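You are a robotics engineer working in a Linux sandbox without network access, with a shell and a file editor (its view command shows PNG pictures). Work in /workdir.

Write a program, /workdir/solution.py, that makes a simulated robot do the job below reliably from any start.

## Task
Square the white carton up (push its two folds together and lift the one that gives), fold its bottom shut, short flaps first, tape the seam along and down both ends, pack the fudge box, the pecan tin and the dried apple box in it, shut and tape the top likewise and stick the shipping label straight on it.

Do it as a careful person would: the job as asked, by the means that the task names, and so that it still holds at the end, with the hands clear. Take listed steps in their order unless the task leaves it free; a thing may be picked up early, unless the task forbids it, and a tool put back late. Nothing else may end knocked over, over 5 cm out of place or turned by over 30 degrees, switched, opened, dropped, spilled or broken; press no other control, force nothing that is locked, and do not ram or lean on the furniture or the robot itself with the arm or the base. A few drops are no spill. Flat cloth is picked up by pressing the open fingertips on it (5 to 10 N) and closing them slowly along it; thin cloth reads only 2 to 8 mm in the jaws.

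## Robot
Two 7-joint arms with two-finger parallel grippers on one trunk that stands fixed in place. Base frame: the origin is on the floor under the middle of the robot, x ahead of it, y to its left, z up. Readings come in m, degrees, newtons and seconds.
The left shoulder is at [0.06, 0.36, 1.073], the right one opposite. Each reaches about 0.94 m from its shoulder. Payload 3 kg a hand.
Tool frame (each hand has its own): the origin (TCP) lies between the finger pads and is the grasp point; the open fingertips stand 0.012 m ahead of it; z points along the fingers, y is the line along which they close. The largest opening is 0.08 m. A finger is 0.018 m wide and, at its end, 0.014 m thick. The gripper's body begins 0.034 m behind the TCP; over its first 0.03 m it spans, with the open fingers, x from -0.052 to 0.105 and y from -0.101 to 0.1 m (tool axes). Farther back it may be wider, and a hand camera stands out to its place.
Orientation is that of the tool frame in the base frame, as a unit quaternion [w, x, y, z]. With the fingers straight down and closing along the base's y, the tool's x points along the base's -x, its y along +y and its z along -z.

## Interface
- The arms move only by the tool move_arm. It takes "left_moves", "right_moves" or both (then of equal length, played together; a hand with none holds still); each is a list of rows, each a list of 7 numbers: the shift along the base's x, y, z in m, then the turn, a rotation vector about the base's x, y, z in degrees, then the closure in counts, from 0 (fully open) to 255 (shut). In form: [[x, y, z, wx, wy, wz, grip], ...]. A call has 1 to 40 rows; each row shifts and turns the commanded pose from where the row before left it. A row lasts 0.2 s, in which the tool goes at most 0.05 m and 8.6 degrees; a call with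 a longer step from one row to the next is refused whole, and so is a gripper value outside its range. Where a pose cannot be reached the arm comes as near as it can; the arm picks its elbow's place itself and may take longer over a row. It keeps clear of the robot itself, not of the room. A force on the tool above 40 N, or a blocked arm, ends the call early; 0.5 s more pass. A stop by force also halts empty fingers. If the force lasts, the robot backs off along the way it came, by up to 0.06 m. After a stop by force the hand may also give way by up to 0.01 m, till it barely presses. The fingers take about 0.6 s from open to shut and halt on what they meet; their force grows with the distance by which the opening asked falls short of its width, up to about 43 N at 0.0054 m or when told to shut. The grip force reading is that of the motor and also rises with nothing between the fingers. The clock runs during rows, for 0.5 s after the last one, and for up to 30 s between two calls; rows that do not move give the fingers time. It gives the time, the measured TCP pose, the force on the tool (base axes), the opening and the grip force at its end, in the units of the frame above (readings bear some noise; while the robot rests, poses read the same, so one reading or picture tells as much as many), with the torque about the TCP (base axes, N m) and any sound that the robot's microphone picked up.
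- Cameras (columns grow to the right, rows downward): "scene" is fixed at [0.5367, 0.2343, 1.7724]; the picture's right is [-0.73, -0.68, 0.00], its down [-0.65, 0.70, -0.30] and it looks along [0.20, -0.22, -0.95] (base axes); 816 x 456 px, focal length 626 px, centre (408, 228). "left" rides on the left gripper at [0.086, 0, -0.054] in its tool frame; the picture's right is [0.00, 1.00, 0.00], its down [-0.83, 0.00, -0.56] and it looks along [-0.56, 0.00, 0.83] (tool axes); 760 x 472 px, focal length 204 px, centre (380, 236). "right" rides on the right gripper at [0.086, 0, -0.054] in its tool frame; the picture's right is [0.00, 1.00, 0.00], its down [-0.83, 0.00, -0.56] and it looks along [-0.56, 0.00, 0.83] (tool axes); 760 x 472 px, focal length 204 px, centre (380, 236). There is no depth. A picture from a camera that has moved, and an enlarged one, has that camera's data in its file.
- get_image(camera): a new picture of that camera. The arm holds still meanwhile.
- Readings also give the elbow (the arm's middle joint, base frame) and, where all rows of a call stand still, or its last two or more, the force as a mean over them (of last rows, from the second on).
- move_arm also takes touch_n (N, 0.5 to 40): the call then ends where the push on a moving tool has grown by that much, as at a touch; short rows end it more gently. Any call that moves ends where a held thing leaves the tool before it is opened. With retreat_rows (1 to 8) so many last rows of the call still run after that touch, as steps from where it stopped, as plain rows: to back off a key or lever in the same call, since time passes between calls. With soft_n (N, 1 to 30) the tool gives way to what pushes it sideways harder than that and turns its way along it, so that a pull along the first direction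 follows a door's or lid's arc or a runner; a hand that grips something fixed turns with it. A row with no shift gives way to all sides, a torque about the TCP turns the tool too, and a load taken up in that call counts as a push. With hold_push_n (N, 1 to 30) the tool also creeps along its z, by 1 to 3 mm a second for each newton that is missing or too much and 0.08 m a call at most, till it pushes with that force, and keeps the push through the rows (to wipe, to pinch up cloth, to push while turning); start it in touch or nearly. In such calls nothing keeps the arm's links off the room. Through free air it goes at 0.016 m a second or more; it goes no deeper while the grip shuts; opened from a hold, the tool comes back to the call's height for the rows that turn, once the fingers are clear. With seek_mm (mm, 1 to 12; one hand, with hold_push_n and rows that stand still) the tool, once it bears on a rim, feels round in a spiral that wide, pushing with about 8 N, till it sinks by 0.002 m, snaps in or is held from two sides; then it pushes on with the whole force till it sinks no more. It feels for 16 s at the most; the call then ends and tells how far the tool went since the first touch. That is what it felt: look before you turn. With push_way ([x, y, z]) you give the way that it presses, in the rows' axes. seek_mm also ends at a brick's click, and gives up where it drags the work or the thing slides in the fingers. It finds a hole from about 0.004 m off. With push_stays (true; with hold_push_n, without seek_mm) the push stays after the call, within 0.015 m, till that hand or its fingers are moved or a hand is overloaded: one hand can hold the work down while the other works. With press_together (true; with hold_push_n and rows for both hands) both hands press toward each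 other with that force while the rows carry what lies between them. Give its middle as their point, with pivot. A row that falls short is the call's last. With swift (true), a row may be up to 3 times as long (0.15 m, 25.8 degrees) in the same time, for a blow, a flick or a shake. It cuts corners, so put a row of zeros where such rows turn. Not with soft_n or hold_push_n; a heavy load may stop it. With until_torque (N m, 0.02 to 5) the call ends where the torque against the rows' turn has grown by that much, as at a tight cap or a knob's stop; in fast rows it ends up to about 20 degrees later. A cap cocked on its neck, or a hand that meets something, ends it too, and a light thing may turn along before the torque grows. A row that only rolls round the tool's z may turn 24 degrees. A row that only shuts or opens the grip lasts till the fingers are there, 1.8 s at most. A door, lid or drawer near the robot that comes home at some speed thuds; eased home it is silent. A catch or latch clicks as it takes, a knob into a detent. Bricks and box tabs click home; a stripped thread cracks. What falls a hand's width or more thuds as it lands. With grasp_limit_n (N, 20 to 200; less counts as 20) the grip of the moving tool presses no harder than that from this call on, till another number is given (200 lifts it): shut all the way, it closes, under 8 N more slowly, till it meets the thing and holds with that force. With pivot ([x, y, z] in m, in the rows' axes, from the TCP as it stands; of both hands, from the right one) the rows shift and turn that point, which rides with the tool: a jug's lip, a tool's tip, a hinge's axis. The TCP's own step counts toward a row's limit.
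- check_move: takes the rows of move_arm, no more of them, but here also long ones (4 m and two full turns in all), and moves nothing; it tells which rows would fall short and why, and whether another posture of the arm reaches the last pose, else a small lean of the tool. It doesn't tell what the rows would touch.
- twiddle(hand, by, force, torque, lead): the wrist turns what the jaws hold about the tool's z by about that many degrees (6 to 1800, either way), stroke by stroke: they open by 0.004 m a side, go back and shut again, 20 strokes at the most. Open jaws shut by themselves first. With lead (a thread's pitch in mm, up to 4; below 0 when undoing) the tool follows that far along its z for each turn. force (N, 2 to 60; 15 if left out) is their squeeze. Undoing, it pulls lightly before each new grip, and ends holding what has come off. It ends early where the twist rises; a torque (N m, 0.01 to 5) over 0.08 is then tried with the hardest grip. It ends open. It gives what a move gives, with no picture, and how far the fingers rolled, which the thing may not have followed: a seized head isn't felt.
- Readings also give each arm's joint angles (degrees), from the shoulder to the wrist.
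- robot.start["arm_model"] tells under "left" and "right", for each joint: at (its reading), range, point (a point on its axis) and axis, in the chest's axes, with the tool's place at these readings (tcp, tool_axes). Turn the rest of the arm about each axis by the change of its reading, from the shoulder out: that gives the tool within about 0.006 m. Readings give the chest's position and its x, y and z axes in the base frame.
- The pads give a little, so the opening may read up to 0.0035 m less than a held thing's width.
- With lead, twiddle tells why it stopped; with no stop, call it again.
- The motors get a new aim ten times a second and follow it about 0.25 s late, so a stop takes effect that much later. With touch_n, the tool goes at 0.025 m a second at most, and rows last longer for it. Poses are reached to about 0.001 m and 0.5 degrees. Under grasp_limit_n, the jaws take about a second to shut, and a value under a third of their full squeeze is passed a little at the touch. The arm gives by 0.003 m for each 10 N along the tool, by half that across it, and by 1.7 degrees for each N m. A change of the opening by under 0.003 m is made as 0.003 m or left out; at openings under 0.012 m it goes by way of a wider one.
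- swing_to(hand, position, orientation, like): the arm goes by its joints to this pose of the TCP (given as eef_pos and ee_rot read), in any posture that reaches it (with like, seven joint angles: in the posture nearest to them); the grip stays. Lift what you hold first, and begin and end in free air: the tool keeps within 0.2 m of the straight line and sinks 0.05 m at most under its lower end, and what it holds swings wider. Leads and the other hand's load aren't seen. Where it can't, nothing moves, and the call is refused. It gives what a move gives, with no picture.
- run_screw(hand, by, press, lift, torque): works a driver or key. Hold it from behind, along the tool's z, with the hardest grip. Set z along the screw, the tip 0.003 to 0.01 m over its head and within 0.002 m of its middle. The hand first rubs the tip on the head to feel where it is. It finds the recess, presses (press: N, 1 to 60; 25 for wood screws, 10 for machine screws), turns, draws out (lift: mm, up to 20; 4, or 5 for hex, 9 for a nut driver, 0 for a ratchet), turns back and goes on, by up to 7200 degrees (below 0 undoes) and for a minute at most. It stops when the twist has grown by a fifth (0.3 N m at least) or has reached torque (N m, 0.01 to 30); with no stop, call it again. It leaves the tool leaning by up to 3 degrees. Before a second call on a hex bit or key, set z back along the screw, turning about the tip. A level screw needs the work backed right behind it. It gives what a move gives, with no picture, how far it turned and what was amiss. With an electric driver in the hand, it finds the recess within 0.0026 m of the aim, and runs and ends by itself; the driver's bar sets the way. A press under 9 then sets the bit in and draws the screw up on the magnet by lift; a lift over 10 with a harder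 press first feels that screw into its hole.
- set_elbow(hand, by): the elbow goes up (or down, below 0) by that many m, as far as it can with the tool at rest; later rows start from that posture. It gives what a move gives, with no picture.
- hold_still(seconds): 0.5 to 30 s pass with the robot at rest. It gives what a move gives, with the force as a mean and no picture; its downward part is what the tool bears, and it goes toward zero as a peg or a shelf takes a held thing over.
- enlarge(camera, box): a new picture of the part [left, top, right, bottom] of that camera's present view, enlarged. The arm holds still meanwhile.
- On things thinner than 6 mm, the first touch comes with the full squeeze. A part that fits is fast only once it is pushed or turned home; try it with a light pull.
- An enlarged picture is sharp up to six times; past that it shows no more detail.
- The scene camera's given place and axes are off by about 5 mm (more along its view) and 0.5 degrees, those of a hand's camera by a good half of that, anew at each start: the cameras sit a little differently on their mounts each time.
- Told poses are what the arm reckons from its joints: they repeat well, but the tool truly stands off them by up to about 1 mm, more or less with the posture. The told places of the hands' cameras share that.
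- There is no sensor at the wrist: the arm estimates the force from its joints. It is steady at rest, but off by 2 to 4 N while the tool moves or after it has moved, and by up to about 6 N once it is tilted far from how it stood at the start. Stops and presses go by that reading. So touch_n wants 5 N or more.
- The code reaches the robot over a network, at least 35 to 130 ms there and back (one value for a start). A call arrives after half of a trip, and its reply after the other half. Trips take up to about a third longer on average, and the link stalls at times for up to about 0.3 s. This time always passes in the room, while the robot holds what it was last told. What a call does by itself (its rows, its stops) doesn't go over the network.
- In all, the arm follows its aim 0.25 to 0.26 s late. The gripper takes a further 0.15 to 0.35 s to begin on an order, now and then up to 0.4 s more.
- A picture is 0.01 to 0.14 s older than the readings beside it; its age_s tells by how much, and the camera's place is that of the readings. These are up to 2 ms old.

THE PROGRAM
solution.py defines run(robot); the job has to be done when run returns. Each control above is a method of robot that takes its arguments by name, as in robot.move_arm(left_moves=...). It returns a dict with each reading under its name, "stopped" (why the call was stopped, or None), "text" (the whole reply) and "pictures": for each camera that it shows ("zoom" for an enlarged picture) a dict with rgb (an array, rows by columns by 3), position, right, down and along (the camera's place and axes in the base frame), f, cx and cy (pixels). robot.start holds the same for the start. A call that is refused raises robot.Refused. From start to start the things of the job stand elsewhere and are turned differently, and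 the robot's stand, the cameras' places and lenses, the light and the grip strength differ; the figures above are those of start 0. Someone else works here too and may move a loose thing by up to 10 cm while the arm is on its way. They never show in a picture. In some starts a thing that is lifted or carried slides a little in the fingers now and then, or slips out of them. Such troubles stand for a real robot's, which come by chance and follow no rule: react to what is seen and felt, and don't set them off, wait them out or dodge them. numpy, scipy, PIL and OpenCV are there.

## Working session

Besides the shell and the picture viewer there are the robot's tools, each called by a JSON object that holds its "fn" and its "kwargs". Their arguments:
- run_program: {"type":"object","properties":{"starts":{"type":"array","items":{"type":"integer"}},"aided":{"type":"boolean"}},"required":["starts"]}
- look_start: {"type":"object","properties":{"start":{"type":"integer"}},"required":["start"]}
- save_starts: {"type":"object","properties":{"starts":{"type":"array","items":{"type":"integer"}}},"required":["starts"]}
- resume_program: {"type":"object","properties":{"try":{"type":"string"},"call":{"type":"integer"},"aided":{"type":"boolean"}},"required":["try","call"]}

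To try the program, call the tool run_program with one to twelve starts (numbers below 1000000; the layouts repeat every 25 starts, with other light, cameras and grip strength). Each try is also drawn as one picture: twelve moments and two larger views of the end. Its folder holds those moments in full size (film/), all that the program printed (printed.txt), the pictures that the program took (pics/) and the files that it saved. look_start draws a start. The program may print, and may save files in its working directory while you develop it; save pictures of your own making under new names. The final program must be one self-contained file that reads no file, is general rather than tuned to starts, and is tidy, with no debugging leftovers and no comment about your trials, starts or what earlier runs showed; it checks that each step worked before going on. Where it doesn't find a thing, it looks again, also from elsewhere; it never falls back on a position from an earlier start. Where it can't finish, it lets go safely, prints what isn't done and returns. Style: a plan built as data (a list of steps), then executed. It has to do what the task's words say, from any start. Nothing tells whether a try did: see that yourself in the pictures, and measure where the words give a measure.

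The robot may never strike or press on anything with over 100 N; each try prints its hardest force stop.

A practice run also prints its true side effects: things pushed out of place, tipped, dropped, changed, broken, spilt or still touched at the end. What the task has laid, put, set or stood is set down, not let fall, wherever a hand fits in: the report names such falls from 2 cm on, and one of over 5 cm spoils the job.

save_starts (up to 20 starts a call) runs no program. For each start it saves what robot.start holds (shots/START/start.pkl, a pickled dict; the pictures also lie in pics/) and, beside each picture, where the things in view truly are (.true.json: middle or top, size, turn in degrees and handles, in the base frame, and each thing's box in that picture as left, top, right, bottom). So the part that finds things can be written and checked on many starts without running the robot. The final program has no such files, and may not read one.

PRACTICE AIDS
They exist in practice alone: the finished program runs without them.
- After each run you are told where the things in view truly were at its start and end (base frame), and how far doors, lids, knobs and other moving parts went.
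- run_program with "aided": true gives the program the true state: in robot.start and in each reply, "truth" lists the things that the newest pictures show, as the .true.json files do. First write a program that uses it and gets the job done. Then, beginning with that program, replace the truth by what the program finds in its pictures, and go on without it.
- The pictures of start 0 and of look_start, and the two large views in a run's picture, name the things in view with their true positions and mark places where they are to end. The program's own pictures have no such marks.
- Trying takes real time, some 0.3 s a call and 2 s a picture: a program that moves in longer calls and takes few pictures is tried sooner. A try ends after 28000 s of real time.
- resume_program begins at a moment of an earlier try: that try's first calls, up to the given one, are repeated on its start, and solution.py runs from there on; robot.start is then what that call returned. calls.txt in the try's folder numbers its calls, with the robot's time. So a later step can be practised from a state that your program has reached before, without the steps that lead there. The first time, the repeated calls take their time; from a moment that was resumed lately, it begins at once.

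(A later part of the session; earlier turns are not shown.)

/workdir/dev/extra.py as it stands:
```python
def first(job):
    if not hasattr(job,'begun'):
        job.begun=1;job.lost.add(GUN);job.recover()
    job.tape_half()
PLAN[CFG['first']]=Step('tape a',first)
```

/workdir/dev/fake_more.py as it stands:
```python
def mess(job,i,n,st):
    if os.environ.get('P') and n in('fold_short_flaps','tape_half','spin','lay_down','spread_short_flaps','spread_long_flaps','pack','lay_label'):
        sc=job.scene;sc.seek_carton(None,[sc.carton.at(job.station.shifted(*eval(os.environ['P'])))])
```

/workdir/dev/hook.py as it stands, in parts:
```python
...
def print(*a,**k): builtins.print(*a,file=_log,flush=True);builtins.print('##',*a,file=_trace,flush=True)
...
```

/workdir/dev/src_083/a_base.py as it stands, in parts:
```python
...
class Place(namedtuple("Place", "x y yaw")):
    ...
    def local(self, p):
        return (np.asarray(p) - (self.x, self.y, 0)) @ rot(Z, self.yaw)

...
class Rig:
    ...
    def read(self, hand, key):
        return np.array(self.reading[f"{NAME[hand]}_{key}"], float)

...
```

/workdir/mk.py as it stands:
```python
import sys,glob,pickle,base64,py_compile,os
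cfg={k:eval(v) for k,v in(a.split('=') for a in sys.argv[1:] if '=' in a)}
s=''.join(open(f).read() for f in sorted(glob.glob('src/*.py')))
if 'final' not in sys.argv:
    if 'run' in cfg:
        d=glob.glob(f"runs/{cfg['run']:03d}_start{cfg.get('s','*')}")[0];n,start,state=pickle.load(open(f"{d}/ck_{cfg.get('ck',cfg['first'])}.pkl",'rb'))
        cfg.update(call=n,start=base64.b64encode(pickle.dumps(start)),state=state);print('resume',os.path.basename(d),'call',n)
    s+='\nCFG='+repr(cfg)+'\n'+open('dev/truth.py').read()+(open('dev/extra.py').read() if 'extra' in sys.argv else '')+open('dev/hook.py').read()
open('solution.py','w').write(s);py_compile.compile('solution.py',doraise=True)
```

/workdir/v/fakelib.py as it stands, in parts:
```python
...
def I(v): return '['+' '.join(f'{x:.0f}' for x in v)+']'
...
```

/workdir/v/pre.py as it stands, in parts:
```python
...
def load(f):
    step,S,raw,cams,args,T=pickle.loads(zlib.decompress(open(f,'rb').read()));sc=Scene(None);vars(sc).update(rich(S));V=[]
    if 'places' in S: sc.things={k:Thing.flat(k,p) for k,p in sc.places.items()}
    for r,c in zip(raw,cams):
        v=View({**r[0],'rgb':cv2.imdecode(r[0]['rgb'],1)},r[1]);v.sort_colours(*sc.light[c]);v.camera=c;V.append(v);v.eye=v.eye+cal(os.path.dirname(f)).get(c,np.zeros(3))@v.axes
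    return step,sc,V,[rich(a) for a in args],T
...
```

```bash
cd /workdir; cat > v/t.py <<'E'
exec(open('v/fakelib.py').read())
import collections
D=collections.defaultdict(list)
for k in (4,5,6,7,8,9,11,12,13,16,17,18,19,20,21):
  for d in sorted(glob.glob(f'runs/0[78]*/ck_{k}.pkl')):
    n,S,st=pickle.load(open(d,'rb'));J,Sc,R=map(rich,pickle.loads(zlib.decompress(base64.b64decode(st))));s,c=J['station'],Sc['carton']
    D[k].append([*s.local((c.x,c.y,0))[:2]*1000,c.yaw-s.yaw])
  a=np.array(D[k]);print(k,len(a),*[I(np.percentile(a[:,i],(0,5,50,95,100))) for i in range(3)],((np.hypot(a[:,0],a[:,1])>15)|(abs(a[:,2])>4.5)).sum())
E
python3 v/t.py; grep -h "slide:" runs/0[678]*/trace.txt | grep -o "slide:[0-9]*<[a-z_]*" | sed 's/:[0-9]*//' | sort | uniq -c; for f in $(grep -l "slide:.*<centre" runs/0[78]*/trace.txt); do echo $f; grep "carton \|slide:.*<centre\|^## [0-9]" $f | awk '/slide:/{if(!s)print p; s=1;next} s&&/carton /{print; s=0} /^## [0-9]/{st=$2} /  carton /{p=st" "$0}' | cut -c1-90; done
```

```text
4 85 [-9 -1 1 5 7] [-4 -2 0 3 4] [0 0 1 2 2] 0
5 85 [-7 0 6 10 13] [-4 -2 2 6 9] [2 3 4 7 9] 27
6 85 [-9 -2 6 11 14] [-4 -3 3 6 10] [3 3 5 7 10] 47
7 82 [-9 -2 5 11 14] [-11 -7 -1 6 9] [-1 1 5 8 8] 56
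8 78 [-22 -9 4 11 14] [-12 -10 -1 6 7] [-0 1 3 6 7] 16
9 76 [-24 -9 2 11 14] [-19 -16 -4 5 7] [-1 1 4 6 8] 27
11 72 [-1 -0 2 10 14] [-4 -3 -1 4 7] [-0 0 1 6 7] 8
12 71 [-3 -1 2 10 14] [-5 -3 -0 4 7] [-1 -1 -0 6 8] 7
13 71 [-3 -2 3 10 14] [-5 -3 -1 4 7] [-2 -1 0 6 8] 7
16 69 [-7 -5 0 10 14] [-6 -4 -1 5 10] [-3 -2 0 6 7] 6
17 69 [-8 -6 1 11 16] [-9 -5 0 7 11] [-4 -3 -0 6 7] 8
18 69 [-7 -7 1 11 19] [-8 -4 0 7 10] [-4 -3 0 5 7] 7
19 68 [-8 -6 1 11 20] [-19 -9 -2 6 8] [-5 -3 0 5 7] 8
20 69 [-31 1 21 40 50] [-18 -13 -3 5 8] [-4 -4 -2 5 7] 56
21 68 [-11 -6 5 23 24] [-21 -17 -4 4 7] [-5 -4 -2 5 7] 31
    486 slide<centre
     23 slide<lay_down
     28 slide<uncover
runs/073_start152/trace.txt
6 ##     carton 196 [0.631 0.176 2.055] [87 90 90 90 90]  err [1 0 1 -1 -0 -0 0 0] [0.83 0
##     carton 206 [ 0.619  0.179 -5.889] [88 90 90 90 90]  err [1 1 1 -1 -0 -0 0 0] [0.8  
runs/073_start153/trace.txt
5 ##     carton 121 [0.636 0.132 8.746] [87 43 43 89 89]  err [-0 0 0 -1 -1 -0 0 -0] [0.76
##     carton 131 [0.626 0.13  0.   ] [90 41 41 86 86]  err [-0 1 0 -1 -0 -0 -1 -0] [0.74 
runs/073_start154/trace.txt
6 ##     carton 133 [0.682 0.132 6.68 ] [87 90 90 90 90]  err [2 1 2 -1 0 0 0 0] [0.77 0.0
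##     carton 143 [ 0.672  0.125 -1.534] [88 90 90 90 90]  err [2 2 1 -1 0 0 0 0] [0.77 0.
19 ##     carton 389 [  0.706   0.128 177.189] [93 90 90 90 90]  err [-1 -1 1 -1 -0 -1 0 0
##     carton 399 [ 0.671  0.124 -2.311] [93 90 90 90 90]  err [0 2 1 -1 -1 -1 0 0] [0.62 
runs/073_start156/trace.txt
19 ##     carton 449 [  0.69    0.196 183.321] [93 90 90 90 90]  err [-2 -0 0 0 -0 -1 0 0]
##     carton 459 [0.655 0.185 2.301] [93 90 90 90 90]  err [1 1 1 -0 -0 -1 0 0] [0.6  0.0
runs/073_start158/trace.txt
19 ##     carton 400 [  0.693   0.13  177.189] [93 90 90 90 90]  err [-2 -1 -0 -1 -1 -4 0 
##     carton 410 [ 0.658  0.135 -2.556] [93 90 90 90 90]  err [0 0 -0 -1 -1 -4 0 0] [0.67
runs/073_start160/trace.txt
19 ##     carton 392 [  0.73    0.111 180.256] [93 90 90 90 90]  err [-0 0 1 -1 -0 -0 0 0]
##     carton 402 [0.678 0.118 2.568] [93 90 90 90 90]  err [-1 -1 0 -1 -0 -0 0 0] [0.65 0
runs/073_start161/trace.txt
19 ##     carton 484 [  0.72    0.083 176.934] [93 90 90 90 90]  err [-1 0 -0 -0 -0 -1 1 0
##     carton 494 [0.69  0.095 0.   ] [93 90 90 90 90]  err [1 1 0 -0 -0 -1 1 0] [0.6  0.0
runs/073_start162/trace.txt
19 ##     carton 493 [  0.684   0.055 172.304] [93 90 90 90 90]  err [-0 -1 0 -1 -0 -1 0 0
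##     carton 503 [ 0.662  0.076 -7.189] [93 90 90 90 90]  err [0 0 0 -1 -0 -1 0 0] [0.64 
runs/076_start163/trace.txt
19 ##     carton 408 [  0.699   0.159 176.424] [93 90 90 90 90]  err [-0 -0 1 -0 -0 -1 1 0
##     carton 418 [ 0.675  0.17  -0.767] [93 90 90 90 90]  err [0 0 1 -0 -0 -1 1 0] [0.61 
runs/076_start164/trace.txt
19 ##     carton 456 [  0.657   0.092 176.152] [93 90 90 90 90]  err [-2 0 -0 -0 -1 -1 0 0
##     carton 466 [ 0.619  0.1   -2.301] [93 90 90 90 90]  err [1 0 -0 -1 -1 -1 0 0] [0.6 
runs/076_start167/trace.txt
6 ##     carton 136 [0.603 0.221 7.189] [87 90 90 90 90]  err [1 0 1 -1 -0 -0 0 0] [0.79 0
##     carton 146 [ 0.594  0.22  -1.023] [88 90 90 90 90]  err [0 1 1 -1 -0 -3 0 0] [0.8  
runs/076_start170/trace.txt
19 ##     carton 467 [  0.631   0.321 177.432] [93 90 90 90 90]  err [-1 2 0 -0 -0 -0 0 0]
##     carton 477 [ 0.595  0.335 -7.442] [93 90 90 90 90]  err [1 -1 0 -0 -0 -0 0 0] [0.59
runs/076_start171/trace.txt
19 ##     carton 599 [  0.675   0.127 171.254] [93 90 90 90 90]  err [-3 0 -0 0 -0 -3 0 0]
##     carton 609 [ 0.671  0.127 -7.949] [93 90 90 90 90]  err [2 -0 0 0 -0 -3 0 0] [0.62 
20 ##     carton 609 [ 0.671  0.127 -7.949] [93 90 90 90 90]  err [2 -0 0 0 -0 -3 0 0] [0.
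##     carton 619 [ 0.634  0.131 -7.696] [93 90 90 90 90]  err [2 -1 -0 0 -0 -3 0 0] [0.59
runs/076_start173/trace.txt
19 ##     carton 430 [  0.658   0.095 167.638] [93 90 90 90 90]  err [-2 1 0 -1 -0 -1 0 0]
##     carton 440 [  0.629   0.105 -12.362] [93 90 90 90 90]  err [1 -0 1 -1 -1 -1 0 0] [0
runs/078_start175/trace.txt
19 ##     carton 432 [  0.694   0.124 177.699] [93 90 90 90 90]  err [-1 1 0 0 -0 -0 0 0] 
##     carton 444 [ 0.669  0.131 -0.771] [93 90 90 90 90]  err [2 -0 1 -1 -0 -0 0 0] [0.63
runs/078_start176/trace.txt
6 ##     carton 149 [0.649 0.114 5.634] [88 53 53 89 89]  err [1 1 0 -1 -2 1 0 1] [0.66 0.
##     carton 176 [ 0.658  0.141 -5.125] [90 51 51 87 87]  err [0 1 0 0 -1 1 2 -0] [0.66 0
runs/078_start178/trace.txt
8 ##     carton 413 [ 0.633 -0.009 -1.023] [88 90 90 90 90]  err [2 -2 0 -1 -3 -0 0 1] [0.
##     carton 423 [ 0.629  0.126 -4.87 ] [88 90 90 90 90]  err [1 -0 0 -1 -3 -1 0 1] [0.77
runs/078_start180/trace.txt
19 ##     carton 491 [  0.718   0.133 176.408] [93 90 90 90 90]  err [-2 -0 0 -0 -0 -0 0 0
##     carton 503 [ 0.667  0.13  -0.767] [93 90 90 90 90]  err [2 0 1 -1 -0 -0 0 0] [0.68 
runs/078_start181/trace.txt
19 ##     carton 502 [  0.692   0.188 176.664] [93 90 90 90 90]  err [0 2 0 -1 -0 -0 0 0] 
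##     carton 514 [ 0.665  0.196 -0.767] [93 90 90 90 90]  err [-0 -1 1 -1 -0 -0 0 0] [0.6
runs/078_start183/trace.txt
5 ##     carton 140 [0.663 0.137 7.985] [87 43 43 89 89]  err [-1 1 1 -1 -0 0 2 3] [0.75 0
##     carton 150 [ 0.665  0.135 -0.767] [90 41 41 86 86]  err [-1 1 0 -0 -0 1 2 1] [0.74 
runs/078_start185/trace.txt
19 ##     carton 428 [  0.701   0.127 182.568] [93 90 90 90 90]  err [-1 -0 0 -0 -0 -1 0 0
##     carton 438 [0.671 0.125 2.811] [93 90 90 90 90]  err [-1 0 0 -0 -1 -1 0 0] [0.61 0.
runs/079_start188/trace.txt
19 ##     carton 442 [  0.706   0.177 176.664] [93 90 90 90 90]  err [1 1 -0 -0 -0 -1 0 0]
##     carton 454 [0.681 0.18  0.   ] [93 90 90 90 90]  err [-1 -0 -0 -0 -0 -0 0 0] [0.64 
runs/079_start189/trace.txt
19 ##     carton 434 [  0.71    0.114 176.934] [93 90 90 90 90]  err [-1 1 1 -1 -0 -3 0 0]
##     carton 446 [ 0.676  0.12  -2.045] [93 90 90 90 90]  err [0 -1 -0 -1 -1 -1 0 0] [0.6
runs/079_start191/trace.txt
19 ##     carton 525 [  0.689   0.146 170.748] [93 90 90 90 90]  err [-1 0 -0 -0 -0 -1 0 0
##     carton 535 [ 0.653  0.161 -5.38 ] [93 90 90 90 90]  err [1 0 0 -0 -0 -0 0 0] [0.61 
runs/079_start192/trace.txt
5 ##     carton 85 [0.598 0.226 8.746] [87 43 43 89 89]  err [-0 3 1 -1 1 0 2 1] [0.72 0.0
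##     carton 95 [ 0.59   0.225 -0.512] [90 41 41 86 86]  err [-1 3 0 -0 0 0 1 3] [0.69 0.
19 ##     carton 431 [  0.617   0.223 178.716] [91 90 90 90 90]  err [-1 -3 1 -0 -1 -1 0 0
##     carton 443 [ 0.589  0.225 -0.771] [91 90 90 90 90]  err [-1 2 1 -0 -1 -1 0 0] [0.6 
runs/079_start193/trace.txt
13 ##     carton 420 [0.637 0.381 4.615] [93 -33 -12 -64 -58]  err [-1 0 -0 0 -0 -1 3 1] [
##     carton 448 [0.679 0.226 4.87 ] [93 -33 -13 -64 -58]  err [1 1 0 0 -0 1 1 -2] [0.74 
runs/079_start198/trace.txt
19 ##     carton 431 [  0.673   0.096 166.833] [93 90 90 90 90]  err [-2 -0 0 -1 -0 -1 0 0
##     carton 441 [  0.629   0.106 -12.362] [93 90 90 90 90]  err [0 -0 0 -1 -1 -1 0 0] [0
runs/082_start201/trace.txt
6 ##     carton 155 [0.667 0.137 2.811] [87 90 90 90 90]  err [-0 -1 0 -0 -0 -0 0 0] [0.77
##     carton 167 [ 0.661  0.141 -5.125] [87 90 90 90 90]  err [-0 -1 -0 0 -0 -0 0 0] [0.7
19 ##     carton 448 [  0.686   0.139 173.35 ] [93 90 90 90 90]  err [0 0 -1 -0 -0 -0 0 0]
##     carton 458 [ 0.655  0.14  -7.442] [93 90 90 90 90]  err [-1 -1 -0 -0 -0 -0 0 0] [0.
runs/082_start205/trace.txt
19 ##     carton 442 [  0.708   0.121 177.189] [93 90 90 90 90]  err [-3 0 0 -0 -1 -4 0 0]
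##     carton 454 [ 0.673  0.126 -0.771] [93 90 90 90 90]  err [3 -0 0 -0 -1 -0 0 0] [0.62
runs/082_start206/trace.txt
19 ##     carton 499 [  0.705   0.186 178.977] [93 90 90 90 90]  err [-2 0 -1 0 -1 -1 0 0]
##     carton 509 [ 0.657  0.195 -2.301] [93 90 90 90 90]  err [1 -1 0 0 -1 -1 0 0] [0.61 
runs/082_start212/trace.txt
19 ##     carton 391 [  0.695   0.072 173.066] [93 90 90 90 90]  err [-0 -1 -0 -1 -0 -0 0 
##     carton 401 [ 0.661  0.076 -7.442] [93 90 90 90 90]  err [0 0 1 -1 -0 -0 0 0] [0.61 
runs/082_start215/trace.txt
6 ##     carton 186 [0.659 0.163 2.568] [87 90 90 90 90]  err [1 2 1 -1 -0 -0 0 0] [0.76 0
##     carton 196 [ 0.649  0.165 -5.125] [88 90 90 90 90]  err [-1 3 1 -1 -0 -0 0 0] [0.75
19 ##     carton 480 [  0.679   0.163 171.761] [93 90 90 90 90]  err [-0 -1 1 -0 -1 -4 0 0
##     carton 490 [ 0.651  0.165 -5.915] [93 90 90 90 90]  err [-1 1 1 -0 -1 -4 0 0] [0.58
runs/082_start216/trace.txt
19 ##     carton 500 [  0.686   0.149 171.507] [93 90 90 90 90]  err [-1 2 0 -1 -0 -1 0 0]
##     carton 510 [ 0.653  0.161 -5.404] [93 90 90 90 90]  err [1 -2 0 -1 -0 -0 0 0] [0.61
runs/082_start218/trace.txt
19 ##     carton 465 [  0.648   0.213 182.568] [93 90 90 90 90]  err [-1 2 1 -1 -0 -0 0 0]
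##     carton 475 [0.679 0.211 3.336] [93 90 90 90 90]  err [1 -1 0 -1 -0 -0 0 0] [0.63 0.
runs/082_start220/trace.txt
19 ##     carton 489 [  0.635   0.348 171.001] [93 90 90 90 90]  err [-1 -2 -0 -0 -1 -1 0 
##     carton 499 [ 0.593  0.351 -7.442] [93 90 90 90 90]  err [-0 1 0 -0 -1 -1 0 0] [0.62
runs/082_start222/trace.txt
6 ##     carton 185 [0.607 0.09  5.915] [87 90 90 90 90]  err [1 -1 1 -1 -1 0 0 0] [0.66 0
##     carton 211 [ 0.613  0.202 -5.38 ] [88 90 90 90 90]  err [0 -1 1 0 -1 -0 0 0] [0.75 
```

```bash
cd /workdir; rm dev/fake_more.py; python3 mk.py truth=0 tol=15 fmax=32 cap=2400 zoom=0; cp -r src dev/src_085
```

```text
(no output)
```

{"fn": "run_program", "kwargs": {"starts": [326,328,330,331,334,336,337,338,342,343,346,347], "aided": true}}

```text
start 326: the program ran to its end; ended at 942 s after 492 calls; force stops 0; side effects: none; picture: runs/085_start326/film.png
truly, at the start (base frame, m): fudge box middle [0.624, -0.191, 0.758], turned -143.0 degrees; white carton inside top [0.709, 0.248, 0.818], turned -92.0 degrees; pecan tin middle [0.819, -0.345, 0.771], turned 78.0 degrees; dried apple box middle [0.624, -0.34, 0.76], turned -170.0 degrees; shipping label middle [0.768, -0.2, 0.815], turned -109.0 degrees; label feeder middle [0.792, -0.209, 0.777], turned -109.0 degrees; white carton left bottom flap middle [0.67, 0.284, 0.748], turned to 0.0 degrees (shut 90.0, open 0.0); white carton front bottom flap middle [0.665, 0.249, 0.742], turned to 0.0 degrees (shut 90.0, open 0.0); white carton back bottom flap middle [0.66, 0.1, 0.751], turned to 0.0 degrees (shut 90.0, open 0.0); white carton left wall middle [0.755, 0.282, 0.748], turned to 2.0 degrees (shut 90.0, open 0.0); white carton right bottom flap middle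 [0.663, 0.064, 0.744], turned to -0.0 degrees (shut 90.0, open 0.0); white carton back wall middle [0.749, 0.097, 0.751], turned to 178.0 degrees (shut 90.0, open 0.0); white carton right wall middle [0.748, 0.061, 0.744], turned to 2.0 degrees (shut 90.0, open 0.0); white carton left top flap middle [0.84, 0.279, 0.748], turned to 0.0 degrees (shut 90.0, open 0.0); white carton front top flap middle [0.842, 0.244, 0.742], turned to 0.0 degrees (shut 90.0, open 0.0)
truly, at the end (base frame, m): white carton middle [0.756, 0.118, 0.792], turned -99.0 degrees; shipping label middle [0.652, 0.121, 0.845], turned -8.0 degrees; white carton right top flap middle [0.667, 0.054, 0.839], turned to 89.9 degrees (shut 90.0, open 0.0); white carton left top flap middle [0.692, 0.199, 0.839], turned to 89.9 degrees (shut 90.0, open 0.0); white carton right wall middle [0.663, 0.016, 0.792], turned to 87.4 degrees (shut 90.0, open 0.0); white carton left wall middle [0.696, 0.237, 0.792], turned to 87.4 degrees (shut 90.0, open 0.0); white carton back top flap middle [0.641, 0.129, 0.843], turned to 90.2 degrees (shut 90.0, open 0.0); white carton front top flap middle [0.718, 0.124, 0.843], turned to 90.2 degrees (shut 90.0, open 0.0); blue tape gun middle [0.882, 0.467, 0.769], turned -19.0 degrees; white carton back wall middle [0.603, 0.135, 0.792], turned to 92.6 degrees (shut 90.0, open 0.0); label feeder middle [0.792, -0.209, 0.777], turned -109.0 degrees
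truly, parts that move: white carton left bottom flap turns from 90 (shut) to 0 (open) degrees: 0 at the start, 0 to 108.7 on the way, 89.7 at the end; white carton front bottom flap turns from 90 (shut) to 0 (open) degrees: 0 at the start, -4 to 90.3 on the way, 90 at the end; white carton back bottom flap turns from 90 (shut) to 0 (open) degrees: 0 at the start, -4 to 90.3 on the way, 90 at the end; white carton left wall turns from 90 (shut) to 0 (open) degrees: 2 at the start, 2 to 93.5 on the way, 87.4 at the end; white carton right bottom flap turns from 90 (shut) to 0 (open) degrees: -0 at the start, -0 to 106.3 on the way, 89.7 at the end; white carton back wall turns from 90 (shut) to 0 (open) degrees: 178 at the start, 86.5 to 178 on the way, 92.6 at the end; white carton right wall turns from 90 (shut) to 0 (open) degrees: 2 at the start, 2 to 87.7 on the way, 87.4 at the end; white carton left top flap turns from 90 (shut) to 0 (open) degrees: 0 at the start, -126.7 to 101.1 on the way, 89.9 at the end

start 328: the program ran to its end; ended at 1007 s after 520 calls; force stops 1, the hardest at 48 N; side effects: none; picture: runs/085_start328/film.png
truly, at the start (base frame, m): fudge box middle [0.703, -0.184, 0.758], turned -90.0 degrees; white carton inside top [0.608, 0.314, 0.818], turned -81.0 degrees; pecan tin middle [0.62, -0.035, 0.771], turned -77.0 degrees; dried apple box middle [0.596, -0.154, 0.76], turned 66.0 degrees; shipping label middle [0.79, -0.132, 0.815], turned -90.0 degrees; label feeder middle [0.816, -0.132, 0.777], turned -90.0 degrees; white carton left bottom flap middle [0.563, 0.342, 0.748], turned to 0.0 degrees (shut 90.0, open 0.0); white carton front bottom flap middle [0.565, 0.307, 0.742], turned to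 0.0 degrees (shut 90.0, open 0.0); white carton left wall middle [0.647, 0.355, 0.748], turned to 2.0 degrees (shut 90.0, open 0.0); white carton left top flap middle [0.731, 0.368, 0.748], turned to 0.0 degrees (shut 90.0, open 0.0); white carton front top flap middle [0.74, 0.334, 0.742], turned to 0.0 degrees (shut 90.0, open 0.0); white carton back bottom flap middle [0.587, 0.159, 0.751], turned to 0.0 degrees (shut 90.0, open 0.0); white carton back wall middle [0.675, 0.172, 0.751], turned to 178.0 degrees (shut 90.0, open 0.0); white carton right bottom flap middle [0.596, 0.125, 0.744], turned to -0.0 degrees (shut 90.0, open 0.0); white carton right wall middle [0.68, 0.137, 0.744], turned to 2.0 degrees (shut 90.0, open 0.0); white carton right top flap middle [0.764, 0.15, 0.744], turned to -0.0 degrees (shut 90.0, open 0.0)
truly, at the end (base frame, m): white carton middle [0.545, 0.135, 0.792], turned 84.0 degrees; fudge box middle [0.605, 0.082, 0.797], turned 87.0 degrees; white carton inside top [0.621, 0.127, 0.748], turned 84.0 degrees; pecan tin middle [0.603, -0.371, 0.771], turned -76.0 degrees; dried apple box middle [0.722, -0.331, 0.76], turned 66.0 degrees; shipping label middle [0.79, -0.132, 0.815], turned -90.0 degrees; white carton front top flap middle [0.525, 0.137, 0.875], turned to -32.6 degrees (shut 90.0, open 0.0); white carton back top flap middle [0.71, 0.125, 0.879], turned to -17.9 degrees (shut 90.0, open 0.0); white carton left top flap middle [0.609, -0.015, 0.856], turned to -64.3 degrees (shut 90.0, open 0.0); white carton left wall middle [0.611, 0.019, 0.792], turned to 87.4 degrees (shut 90.0, open 0.0); white carton back wall middle [0.699, 0.126, 0.792], turned to 92.6 degrees (shut 90.0, open 0.0); white carton left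 bottom flap middle [0.613, 0.057, 0.746], turned to 89.8 degrees (shut 90.0, open 0.0); white carton front bottom flap middle [0.583, 0.131, 0.742], turned to 90.2 degrees (shut 90.0, open 0.0); white carton back bottom flap middle [0.661, 0.13, 0.742], turned to 90.2 degrees (shut 90.0, open 0.0); white carton right wall middle [0.633, 0.242, 0.792], turned to 87.4 degrees (shut 90.0, open 0.0); white carton right top flap middle [0.635, 0.276, 0.856], turned to -64.3 degrees (shut 90.0, open 0.0)
truly, parts that move: white carton left bottom flap turns from 90 (shut) to 0 (open) degrees: 0 at the start, 0 to 108.2 on the way, 89.8 at the end; white carton front bottom flap turns from 90 (shut) to 0 (open) degrees: 0 at the start, -4.2 to 90.3 on the way, 90.2 at the end; white carton left wall turns from 90 (shut) to 0 (open) degrees: 2 at the start, 2 to 93.7 on the way, 87.4 at the end; white carton left top flap turns from 90 (shut) to 0 (open) degrees: 0 at the start, -127 to 0 on the way, -64.3 at the end; white carton front top flap turns from 90 (shut) to 0 (open) degrees: 0 at the start, -36.3 to 2.6 on the way, -32.6 at the end; white carton back bottom flap turns from 90 (shut) to 0 (open) degrees: 0 at the start, -1.5 to 90.3 on the way, 90.2 at the end; white carton back wall turns from 90 (shut) to 0 (open) degrees: 178 at the start, 86.3 to 178 on the way, 92.6 at the end; white carton right bottom flap turns from 90 (shut) to 0 (open) degrees: -0 at the start, -0 to 107 on the way, 89.9 at the end

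start 330: the program ran to its end; ended at 1028 s after 517 calls; force stops 0; side effects: none; picture: runs/085_start330/film.png
truly, at the start (base frame, m): fudge box middle [0.596, -0.203, 0.758], turned 36.0 degrees; white carton inside top [0.717, 0.199, 0.818], turned -96.0 degrees; pecan tin middle [0.799, -0.164, 0.771], turned -176.0 degrees; dried apple box middle [0.595, -0.376, 0.76], turned -44.0 degrees; shipping label middle [0.806, -0.283, 0.815], turned -96.0 degrees; white carton left bottom flap middle [0.68, 0.238, 0.748], turned to 0.0 degrees (shut 90.0, open 0.0); white carton front bottom flap middle [0.673, 0.204, 0.742], turned to 0.0 degrees (shut 90.0, open 0.0); white carton left wall middle [0.765, 0.229, 0.748], turned to 2.0 degrees (shut 90.0, open 0.0); white carton back bottom flap middle [0.657, 0.055, 0.751], turned to 0.0 degrees (shut 90.0, open 0.0); white carton back wall middle [0.746, 0.045, 0.751], turned to 178.0 degrees (shut 90.0, open 0.0); white carton right bottom flap middle [0.658, 0.019, 0.744], turned to -0.0 degrees (shut 90.0, open 0.0); label feeder middle [0.832, -0.285, 0.777], turned -96.0 degrees; white carton left top flap middle [0.849, 0.22, 0.748], turned to 0.0 degrees (shut 90.0, open 0.0); white carton right wall middle [0.742, 0.01, 0.744], turned to 2.0 degrees (shut 90.0, open 0.0); white carton front top flap middle [0.85, 0.185, 0.742], turned to 0.0 degrees (shut 90.0, open 0.0); white carton back top flap middle [0.834, 0.036, 0.751], turned to 0.0 degrees (shut 90.0, open 0.0)
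truly, at the end (base frame, m): white carton middle [0.77, 0.118, 0.792], turned -94.0 degrees; shipping label middle [0.662, 0.107, 0.845], turned -4.0 degrees; white carton left top flap middle [0.699, 0.193, 0.839], turned to 89.9 degrees (shut 90.0, open 0.0); white carton right top flap middle [0.686, 0.046, 0.839], turned to 89.9 degrees (shut 90.0, open 0.0); white carton left wall middle [0.7, 0.231, 0.792], turned to 87.4 degrees (shut 90.0, open 0.0); blue tape gun middle [0.803, 0.41, 0.769], turned -11.0 degrees; white carton right wall middle [0.685, 0.008, 0.792], turned to 87.4 degrees (shut 90.0, open 0.0); white carton back top flap middle [0.654, 0.119, 0.843], turned to 90.2 degrees (shut 90.0, open 0.0); white carton front top flap middle [0.732, 0.12, 0.843], turned to 90.2 degrees (shut 90.0, open 0.0); white carton back wall middle [0.616, 0.121, 0.792], turned to 92.6 degrees (shut 90.0, open 0.0); label feeder middle [0.832, -0.285, 0.777], turned -96.0 degrees; white carton back bottom flap middle [0.654, 0.119, 0.742], turned to 90.0 degrees (shut 90.0, open 0.0); white carton front bottom flap middle [0.732, 0.12, 0.742], turned to 90.0 degrees (shut 90.0, open 0.0)
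truly, parts that move: white carton left bottom flap turns from 90 (shut) to 0 (open) degrees: 0 at the start, 0 to 109.1 on the way, 89.7 at the end; white carton front bottom flap turns from 90 (shut) to 0 (open) degrees: 0 at the start, -3.2 to 90.3 on the way, 90 at the end; white carton left wall turns from 90 (shut) to 0 (open) degrees: 2 at the start, 2 to 93.8 on the way, 87.4 at the end; white carton back bottom flap turns from 90 (shut) to 0 (open) degrees: 0 at the start, -1.4 to 90.3 on the way, 90 at the end; white carton back wall turns from 90 (shut) to 0 (open) degrees: 178 at the start, 86.2 to 178 on the way, 92.6 at the end; white carton right bottom flap turns from 90 (shut) to 0 (open) degrees: -0 at the start, -0 to 104.2 on the way, 89.7 at the end; white carton left top flap turns from 90 (shut) to 0 (open) degrees: 0 at the start, -126.5 to 100.9 on the way, 89.9 at the end; white carton right wall turns from 90 (shut) to 0 (open) degrees: 2 at the start, 2 to 93.8 on the way, 87.4 at the end

start 331: the program ran to its end; ended at 1148 s after 582 calls; force stops 0; side effects: none; picture: runs/085_start331/film.png
truly, at the start (base frame, m): fudge box middle [0.694, -0.095, 0.758], turned -122.0 degrees; white carton inside top [0.597, 0.328, 0.818], turned -61.0 degrees; pecan tin middle [0.701, 0.02, 0.771], turned -169.0 degrees; dried apple box middle [0.828, -0.119, 0.76], turned 141.0 degrees; shipping label middle [0.856, 0.036, 0.815], turned -61.0 degrees; white carton left bottom flap middle [0.545, 0.338, 0.748], turned to 0.0 degrees (shut 90.0, open 0.0); white carton front bottom flap middle [0.559, 0.306, 0.742], turned to 0.0 degrees (shut 90.0, open 0.0); white carton left wall middle [0.619, 0.38, 0.748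], turned to 2.0 degrees (shut 90.0, open 0.0); white carton back bottom flap middle [0.632, 0.175, 0.751], turned to 0.0 degrees (shut 90.0, open 0.0); white carton left top flap middle [0.693, 0.422, 0.748], turned to 0.0 degrees (shut 90.0, open 0.0); white carton right bottom flap middle [0.653, 0.147, 0.744], turned to -0.0 degrees (shut 90.0, open 0.0); white carton front top flap middle [0.713, 0.393, 0.742], turned to 0.0 degrees (shut 90.0, open 0.0); white carton back wall middle [0.71, 0.219, 0.751], turned to 178.0 degrees (shut 90.0, open 0.0)
truly, at the end (base frame, m): white carton middle [0.74, 0.19, 0.792], turned -92.0 degrees; shipping label middle [0.637, 0.174, 0.845], turned -3.0 degrees; white carton right top flap middle [0.659, 0.116, 0.839], turned to 89.9 degrees (shut 90.0, open 0.0); white carton left top flap middle [0.667, 0.263, 0.839], turned to 89.9 degrees (shut 90.0, open 0.0); white carton right wall middle [0.66, 0.078, 0.792], turned to 87.4 degrees (shut 90.0, open 0.0); white carton left wall middle [0.667, 0.301, 0.792], turned to 87.4 degrees (shut 90.0, open 0.0); white carton back top flap middle [0.625, 0.187, 0.843], turned to 90.2 degrees (shut 90.0, open 0.0); white carton front top flap middle [0.702, 0.191, 0.843], turned to 90.2 degrees (shut 90.0, open 0.0); blue tape gun middle [0.709, 0.617, 0.769], turned 8.0 degrees; white carton back wall middle [0.586, 0.189, 0.792], turned to 92.6 degrees (shut 90.0, open 0.0); white carton back bottom flap middle [0.625, 0.187, 0.742], turned to 90.0 degrees (shut 90.0, open 0.0); white carton front bottom flap middle [0.702, 0.191, 0.742], turned to 90.0 degrees (shut 90.0, open 0.0); leaflet middle [1.049, 0.373, 0.873], turned -79.0 degrees; label feeder middle [0.879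, 0.049, 0.777], turned -61.0 degrees
truly, parts that move: white carton left bottom flap turns from 90 (shut) to 0 (open) degrees: 0 at the start, 0 to 109 on the way, 89.7 at the end; white carton front bottom flap turns from 90 (shut) to 0 (open) degrees: 0 at the start, -4.4 to 90.3 on the way, 90 at the end; white carton left wall turns from 90 (shut) to 0 (open) degrees: 2 at the start, 2 to 93 on the way, 87.4 at the end; white carton back bottom flap turns from 90 (shut) to 0 (open) degrees: 0 at the start, -1.3 to 90.3 on the way, 90 at the end; white carton left top flap turns from 90 (shut) to 0 (open) degrees: 0 at the start, -125.8 to 101 on the way, 89.9 at the end; white carton right bottom flap turns from 90 (shut) to 0 (open) degrees: -0 at the start, -0 to 107.2 on the way, 89.7 at the end; white carton front top flap turns from 90 (shut) to 0 (open) degrees: 0 at the start, -40 to 90.3 on the way, 90.2 at the end; white carton back wall turns from 90 (shut) to 0 (open) degrees: 178 at the start, 87 to 178 on the way, 92.6 at the end

start 334: the program ran to its end; ended at 1016 s after 514 calls; force stops 0; side effects: none; picture: runs/085_start334/film.png
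truly, at the start (base frame, m): fudge box middle [0.588, -0.221, 0.758], turned -84.0 degrees; white carton inside top [0.715, 0.224, 0.818], turned -105.0 degrees; pecan tin middle [0.805, -0.27, 0.771], turned 52.0 degrees; dried apple box middle [0.698, -0.265, 0.76], turned -170.0 degrees; shipping label middle [0.834, -0.15, 0.815], turned -89.0 degrees; white carton front bottom flap middle [0.672, 0.235, 0.742], turned to 0.0 degrees (shut 90.0, open 0.0); white carton left bottom flap middle [0.685, 0.268, 0.748], turned to 0.0 degrees (shut 90.0, open 0.0); white carton back bottom flap middle [0.634, 0.09, 0.751], turned to 0.0 degrees (shut 90.0, open 0.0); white carton right bottom flap middle [0.629, 0.055, 0.744], turned to -0.0 degrees (shut 90.0, open 0.0); white carton left wall middle [0.767, 0.246, 0.748], turned to 2.0 degrees (shut 90.0, open 0.0); white carton back wall middle [0.72, 0.067, 0.751], turned to 178.0 degrees (shut 90.0, open 0.0); white carton right wall middle [0.711, 0.033, 0.744], turned to 2.0 degrees (shut 90.0, open 0.0); label feeder middle [0.86, -0.15, 0.777], turned -89.0 degrees
truly, at the end (base frame, m): white carton middle [0.741, 0.126, 0.792], turned -93.0 degrees; shipping label middle [0.635, 0.114, 0.845], turned -3.0 degrees; white carton right top flap middle [0.658, 0.054, 0.839], turned to 89.9 degrees (shut 90.0, open 0.0); white carton left top flap middle [0.67, 0.201, 0.839], turned to 89.9 degrees (shut 90.0, open 0.0); white carton right wall middle [0.657, 0.015, 0.792], turned to 87.4 degrees (shut 90.0, open 0.0); white carton left wall middle [0.67, 0.239, 0.792], turned to 87.4 degrees (shut 90.0, open 0.0); white carton back top flap middle [0.625, 0.126, 0.843], turned to 90.2 degrees (shut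 90.0, open 0.0); blue tape gun middle [0.748, 0.536, 0.769], turned -4.0 degrees; white carton front top flap middle [0.703, 0.128, 0.843], turned to 90.2 degrees (shut 90.0, open 0.0); white carton back wall middle [0.587, 0.128, 0.792], turned to 92.6 degrees (shut 90.0, open 0.0); label feeder middle [0.86, -0.15, 0.777], turned -89.0 degrees; white carton back bottom flap middle [0.625, 0.126, 0.742], turned to 90.0 degrees (shut 90.0, open 0.0); white carton front bottom flap middle [0.703, 0.128, 0.742], turned to 90.0 degrees (shut 90.0, open 0.0)
truly, parts that move: white carton front bottom flap turns from 90 (shut) to 0 (open) degrees: 0 at the start, -2.9 to 90.3 on the way, 90 at the end; white carton left bottom flap turns from 90 (shut) to 0 (open) degrees: 0 at the start, 0 to 109.5 on the way, 89.7 at the end; white carton back bottom flap turns from 90 (shut) to 0 (open) degrees: 0 at the start, -1.4 to 90.3 on the way, 90 at the end; white carton right bottom flap turns from 90 (shut) to 0 (open) degrees: -0 at the start, -0 to 104.9 on the way, 89.7 at the end; white carton left wall turns from 90 (shut) to 0 (open) degrees: 2 at the start, 2 to 95.3 on the way, 87.4 at the end; white carton back wall turns from 90 (shut) to 0 (open) degrees: 178 at the start, 84.7 to 178 on the way, 92.6 at the end; white carton right wall turns from 90 (shut) to 0 (open) degrees: 2 at the start, 2 to 87.5 on the way, 87.4 at the end; white carton left top flap turns from 90 (shut) to 0 (open) degrees: 0 at the start, -126.6 to 100.9 on the way, 89.9 at the end

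start 336: the program ran to its end; ended at 1060 s after 554 calls; force stops 0; side effects: none; picture: runs/085_start336/film.png
truly, at the start (base frame, m): white carton middle [0.772, 0.355, 0.742], turned -104.0 degrees; fudge box middle [0.7, -0.147, 0.758], turned -40.0 degrees; white carton inside top [0.729, 0.366, 0.818], turned -104.0 degrees; pecan tin middle [0.871, 0.015, 0.771], turned -132.0 degrees; dried apple box middle [0.774, -0.267, 0.76], turned -175.0 degrees; shipping label middle [0.924, -0.132, 0.815], turned -98.0 degrees; white carton back bottom flap middle [0.65, 0.231, 0.751], turned to 0.0 degrees (shut 90.0, open 0.0); white carton front bottom flap middle [0.686, 0.376, 0.742], turned to 0.0 degrees (shut 90.0, open 0.0); white carton left bottom flap middle [0.698, 0.41, 0.748], turned to 0.0 degrees (shut 90.0, open 0.0); white carton right bottom flap middle [0.646, 0.196, 0.744], turned to -0.0 degrees (shut 90.0, open 0.0); white carton back wall middle [0.736, 0.21, 0.751], turned to 178.0 degrees (shut 90.0, open 0.0); white carton left wall middle [0.781, 0.389, 0.748], turned to 2.0 degrees (shut 90.0, open 0.0); white carton right wall middle [0.728, 0.175, 0.744], turned to 2.0 degrees (shut 90.0, open 0.0); white carton left top flap middle [0.863, 0.369, 0.748], turned to 0.0 degrees (shut 90.0, open 0.0); white carton back top flap middle [0.823, 0.188, 0.751], turned to 0.0 degrees (shut 90.0, open 0.0); white carton front top flap middle [0.859, 0.334, 0.742], turned to 0.0 degrees (shut 90.0, open 0.0)
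truly, at the end (base frame, m): white carton middle [0.785, 0.052, 0.792], turned -94.0 degrees; shipping label middle [0.679, 0.038, 0.845], turned -4.0 degrees; white carton right top flap middle [0.701, -0.019, 0.839], turned to 89.9 degrees (shut 90.0, open 0.0); white carton right wall middle [0.7, -0.057, 0.792], turned to 87.4 degrees (shut 90.0, open 0.0); white carton left wall middle [0.716, 0.166, 0.792], turned to 87.4 degrees (shut 90.0, open 0.0); white carton back top flap middle [0.669, 0.054, 0.843], turned to 90.2 degrees (shut 90.0, open 0.0); white carton front top flap middle [0.747, 0.055, 0.843], turned to 90.2 degrees (shut 90.0, open 0.0); white carton back wall middle [0.631, 0.057, 0.792], turned to 92.6 degrees (shut 90.0, open 0.0); white carton back bottom flap middle [0.669, 0.054, 0.742], turned to 90.0 degrees (shut 90.0, open 0.0); white carton front bottom flap middle [0.747, 0.055, 0.742], turned to 90.0 degrees (shut 90.0, open 0.0); blue tape gun middle [0.874, 0.559, 0.769], turned 0.0 degrees; label feeder middle [0.95, -0.136, 0.777], turned -98.0 degrees; leaflet middle [1.099, 0.171, 0.873], turned -96.0 degrees
truly, parts that move: white carton back bottom flap turns from 90 (shut) to 0 (open) degrees: 0 at the start, -1.5 to 90.3 on the way, 90 at the end; white carton front bottom flap turns from 90 (shut) to 0 (open) degrees: 0 at the start, -4 to 90.3 on the way, 90 at the end; white carton left bottom flap turns from 90 (shut) to 0 (open) degrees: 0 at the start, 0 to 105.7 on the way, 89.7 at the end; white carton right bottom flap turns from 90 (shut) to 0 (open) degrees: -0 at the start, -0 to 106.4 on the way, 89.7 at the end; white carton back wall turns from 90 (shut) to 0 (open) degrees: 178 at the start, 85.9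 to 178 on the way, 92.6 at the end; white carton left wall turns from 90 (shut) to 0 (open) degrees: 2 at the start, 2 to 94.1 on the way, 87.4 at the end; white carton right wall turns from 90 (shut) to 0 (open) degrees: 2 at the start, 2 to 94.1 on the way, 87.4 at the end; white carton left top flap turns from 90 (shut) to 0 (open) degrees: 0 at the start, -126.2 to 101.2 on the way, 89.9 at the end

start 337: the program ran to its end; ended at 1147 s after 428 calls; force stops 0; side effects: none; picture: runs/085_start337/film.png
truly, at the start (base frame, m): fudge box middle [0.677, -0.237, 0.758], turned 3.0 degrees; white carton inside top [0.643, 0.178, 0.818], turned -89.0 degrees; pecan tin middle [0.507, -0.434, 0.771], turned -43.0 degrees; dried apple box middle [0.642, -0.367, 0.76], turned -29.0 degrees; shipping label middle [0.803, -0.216, 0.815], turned -115.0 degrees; white carton left bottom flap middle [0.602, 0.213, 0.748], turned to 0.0 degrees (shut 90.0, open 0.0); white carton front bottom flap middle [0.599, 0.177, 0.742], turned to 0.0 degrees (shut 90.0, open 0.0); white carton back bottom flap middle [0.601, 0.027, 0.751], turned to 0.0 degrees (shut 90.0, open 0.0); white carton left wall middle [0.687, 0.214, 0.748], turned to 2.0 degrees (shut 90.0, open 0.0); white carton right bottom flap middle [0.606, -0.008, 0.744], turned to -0.0 degrees (shut 90.0, open 0.0); white carton back wall middle [0.69, 0.029, 0.751], turned to 178.0 degrees (shut 90.0, open 0.0); white carton right wall middle [0.691, -0.006, 0.744], turned to 2.0 degrees (shut 90.0, open 0.0); white carton left top flap middle [0.772, 0.216, 0.748], turned to 0.0 degrees (shut 90.0, open 0.0); white carton front top flap middle [0.776, 0.18, 0.742], turned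 to 0.0 degrees (shut 90.0, open 0.0); white carton back top flap middle [0.779, 0.031, 0.751], turned to 0.0 degrees (shut 90.0, open 0.0); label feeder middle [0.826, -0.227, 0.777], turned -115.0 degrees
truly, at the end (base frame, m): white carton middle [0.585, 0.069, 0.866], turned -88.0 degrees; fudge box middle [0.677, -0.237, 0.758], turned 3.0 degrees; white carton inside top [0.662, 0.072, 0.911], turned -88.0 degrees; pecan tin middle [0.507, -0.434, 0.771], turned -43.0 degrees; dried apple box middle [0.642, -0.367, 0.76], turned -29.0 degrees; shipping label middle [0.803, -0.216, 0.815], turned -115.0 degrees; white carton right bottom flap middle [0.666, -0.005, 0.913], turned to 90.0 degrees (shut 90.0, open 0.0); white carton left bottom flap middle [0.657, 0.142, 0.913], turned to 90.0 degrees (shut 90.0, open 0.0); white carton right wall middle [0.667, -0.043, 0.866], turned to 87.4 degrees (shut 90.0, open 0.0); white carton left wall middle [0.657, 0.18, 0.866], turned to 87.4 degrees (shut 90.0, open 0.0); white carton front bottom flap middle [0.623, 0.07, 0.917], turned to 90.3 degrees (shut 90.0, open 0.0); white carton back bottom flap middle [0.701, 0.067, 0.917], turned to 90.3 degrees (shut 90.0, open 0.0); white carton right top flap middle [0.666, -0.043, 0.782], turned to 0.1 degrees (shut 90.0, open 0.0); white carton left top flap middle [0.657, 0.18, 0.782], turned to -0.1 degrees (shut 90.0, open 0.0); white carton back wall middle [0.739, 0.069, 0.866], turned to 92.6 degrees (shut 90.0, open 0.0); white carton front top flap middle [0.586, 0.069, 0.778], turned to 0.8 degrees (shut 90.0, open 0.0)
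truly, parts that move: white carton left bottom flap turns from 90 (shut) to 0 (open) degrees: 0 at the start, 0 to 108.6 on the way, 90 at the end; white carton front bottom flap turns from 90 (shut) to 0 (open) degrees: 0 at the start, -3.1 to 90.3 on the way, 90.3 at the end; white carton back bottom flap turns from 90 (shut) to 0 (open) degrees: 0 at the start, -2.2 to 90.3 on the way, 90.3 at the end; white carton left wall turns from 90 (shut) to 0 (open) degrees: 2 at the start, 2 to 93.3 on the way, 87.4 at the end; white carton right bottom flap turns from 90 (shut) to 0 (open) degrees: -0 at the start, -0 to 107 on the way, 90 at the end; white carton back wall turns from 90 (shut) to 0 (open) degrees: 178 at the start, 86.7 to 178 on the way, 92.6 at the end; white carton right wall turns from 90 (shut) to 0 (open) degrees: 2 at the start, 2 to 87.5 on the way, 87.4 at the end; white carton left top flap turns from 90 (shut) to 0 (open) degrees: 0 at the start, -0.1 to 0 on the way, -0.1 at the end

start 338: the program ran to its end; ended at 1150 s after 584 calls; force stops 0; side effects: none; picture: runs/085_start338/film.png
truly, at the start (base frame, m): fudge box middle [0.65, -0.035, 0.758], turned -164.0 degrees; white carton inside top [0.701, 0.348, 0.818], turned -80.0 degrees; pecan tin middle [0.764, -0.037, 0.771], turned -52.0 degrees; dried apple box middle [0.653, -0.144, 0.76], turned -82.0 degrees; shipping label middle [0.873, -0.027, 0.815], turned -100.0 degrees; white carton left bottom flap middle [0.655, 0.376, 0.748], turned to 0.0 degrees (shut 90.0, open 0.0); white carton front bottom flap middle [0.657, 0.341, 0.742], turned to 0.0 degrees (shut 90.0, open 0.0); white carton left wall middle [0.738, 0.391, 0.748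], turned to 2.0 degrees (shut 90.0, open 0.0); white carton back bottom flap middle [0.684, 0.193, 0.751], turned to 0.0 degrees (shut 90.0, open 0.0); white carton right bottom flap middle [0.694, 0.159, 0.744], turned to -0.0 degrees (shut 90.0, open 0.0); white carton back wall middle [0.771, 0.209, 0.751], turned to 178.0 degrees (shut 90.0, open 0.0); white carton left top flap middle [0.822, 0.406, 0.748], turned to 0.0 degrees (shut 90.0, open 0.0); white carton right wall middle [0.778, 0.174, 0.744], turned to 2.0 degrees (shut 90.0, open 0.0); white carton front top flap middle [0.832, 0.372, 0.742], turned to 0.0 degrees (shut 90.0, open 0.0); label feeder middle [0.899, -0.031, 0.777], turned -100.0 degrees; white carton back top flap middle [0.859, 0.225, 0.751], turned to 0.0 degrees (shut 90.0, open 0.0)
truly, at the end (base frame, m): white carton middle [0.752, 0.178, 0.792], turned -92.0 degrees; shipping label middle [0.651, 0.167, 0.845], turned -3.0 degrees; white carton right top flap middle [0.671, 0.104, 0.839], turned to 89.9 degrees (shut 90.0, open 0.0); white carton left top flap middle [0.68, 0.251, 0.839], turned to 89.9 degrees (shut 90.0, open 0.0); white carton right wall middle [0.671, 0.066, 0.792], turned to 87.4 degrees (shut 90.0, open 0.0); white carton left wall middle [0.68, 0.289, 0.792], turned to 87.4 degrees (shut 90.0, open 0.0); white carton back top flap middle [0.637, 0.176, 0.843], turned to 90.2 degrees (shut 90.0, open 0.0); white carton front top flap middle [0.714, 0.179, 0.843], turned to 90.2 degrees (shut 90.0, open 0.0); white carton back wall middle [0.599, 0.177, 0.792], turned to 92.6 degrees (shut 90.0, open 0.0); blue tape gun middle [0.828, 0.623, 0.769], turned -21.0 degrees; label feeder middle [0.899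, -0.031, 0.777], turned -100.0 degrees
truly, parts that move: white carton left bottom flap turns from 90 (shut) to 0 (open) degrees: 0 at the start, 0 to 107.4 on the way, 89.7 at the end; white carton front bottom flap turns from 90 (shut) to 0 (open) degrees: 0 at the start, -3.8 to 90.3 on the way, 90 at the end; white carton left wall turns from 90 (shut) to 0 (open) degrees: 2 at the start, 2 to 94.3 on the way, 87.4 at the end; white carton back bottom flap turns from 90 (shut) to 0 (open) degrees: 0 at the start, -3.4 to 90.3 on the way, 90 at the end; white carton right bottom flap turns from 90 (shut) to 0 (open) degrees: -0 at the start, -0 to 107.1 on the way, 89.7 at the end; white carton back wall turns from 90 (shut) to 0 (open) degrees: 178 at the start, 85.7 to 178 on the way, 92.6 at the end; white carton left top flap turns from 90 (shut) to 0 (open) degrees: 0 at the start, -127.2 to 101.2 on the way, 89.9 at the end; white carton right wall turns from 90 (shut) to 0 (open) degrees: 2 at the start, 2 to 94.3 on the way, 87.4 at the end

start 342: the program ran to its end; ended at 988 s after 504 calls; force stops 0; side effects: none; picture: runs/085_start342/film.png
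truly, at the start (base frame, m): fudge box middle [0.6, -0.06, 0.758], turned -78.0 degrees; white carton inside top [0.632, 0.312, 0.818], turned -88.0 degrees; pecan tin middle [0.698, -0.054, 0.771], turned 31.0 degrees; dried apple box middle [0.642, -0.169, 0.76], turned -85.0 degrees; shipping label middle [0.861, -0.013, 0.815], turned -98.0 degrees; white carton left bottom flap middle [0.59, 0.346, 0.748], turned to 0.0 degrees (shut 90.0, open 0.0); white carton front bottom flap middle [0.588, 0.31, 0.742], turned to 0.0 degrees (shut 90.0, open 0.0); white carton right bottom flap middle [0.598, 0.126, 0.744], turned to -0.0 degrees (shut 90.0, open 0.0); white carton back bottom flap middle [0.593, 0.161, 0.751], turned to 0.0 degrees (shut 90.0, open 0.0); white carton right wall middle [0.683, 0.128, 0.744], turned to 2.0 degrees (shut 90.0, open 0.0); white carton back wall middle [0.682, 0.164, 0.751], turned to 178.0 degrees (shut 90.0, open 0.0); white carton left wall middle [0.675, 0.349, 0.748], turned to 2.0 degrees (shut 90.0, open 0.0); label feeder middle [0.886, -0.017, 0.777], turned -98.0 degrees; white carton back top flap middle [0.771, 0.167, 0.751], turned to 0.0 degrees (shut 90.0, open 0.0); white carton left top flap middle [0.76, 0.352, 0.748], turned to 0.0 degrees (shut 90.0, open 0.0)
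truly, at the end (base frame, m): white carton middle [0.679, 0.223, 0.792], turned -94.0 degrees; shipping label middle [0.574, 0.211, 0.845], turned -4.0 degrees; white carton left top flap middle [0.608, 0.298, 0.839], turned to 89.9 degrees (shut 90.0, open 0.0); white carton right top flap middle [0.596, 0.151, 0.839], turned to 89.9 degrees (shut 90.0, open 0.0); white carton left wall middle [0.609, 0.336, 0.792], turned to 87.4 degrees (shut 90.0, open 0.0); white carton right wall middle [0.595, 0.113, 0.792], turned to 87.4 degrees (shut 90.0, open 0.0); white carton back top flap middle [0.563, 0.224, 0.843], turned to 90.2 degrees (shut 90.0, open 0.0); blue tape gun middle [0.64, 0.653, 0.769], turned -19.0 degrees; white carton front top flap middle [0.641, 0.225, 0.843], turned to 90.2 degrees (shut 90.0, open 0.0); white carton back wall middle [0.525, 0.226, 0.792], turned to 92.6 degrees (shut 90.0, open 0.0); leaflet middle [0.951, 0.339, 0.873], turned -72.0 degrees
truly, parts that move: white carton left bottom flap turns from 90 (shut) to 0 (open) degrees: 0 at the start, 0 to 109.6 on the way, 89.7 at the end; white carton front bottom flap turns from 90 (shut) to 0 (open) degrees: 0 at the start, -3.4 to 90.3 on the way, 90 at the end; white carton right bottom flap turns from 90 (shut) to 0 (open) degrees: -0 at the start, -0 to 104.3 on the way, 89.7 at the end; white carton back bottom flap turns from 90 (shut) to 0 (open) degrees: 0 at the start, -1.2 to 90.3 on the way, 90 at the end; white carton right wall turns from 90 (shut) to 0 (open) degrees: 2 at the start, 2 to 94.6 on the way, 87.4 at the end; white carton back wall turns from 90 (shut) to 0 (open) degrees: 178 at the start, 85.4 to 178 on the way, 92.6 at the end; white carton left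 wall turns from 90 (shut) to 0 (open) degrees: 2 at the start, 2 to 94.6 on the way, 87.4 at the end; white carton back top flap turns from 90 (shut) to 0 (open) degrees: 0 at the start, -30.3 to 90.3 on the way, 90.2 at the end

start 343: the program ran to its end; ended at 1333 s after 686 calls; force stops 0; side effects: none; picture: runs/085_start343/film.png
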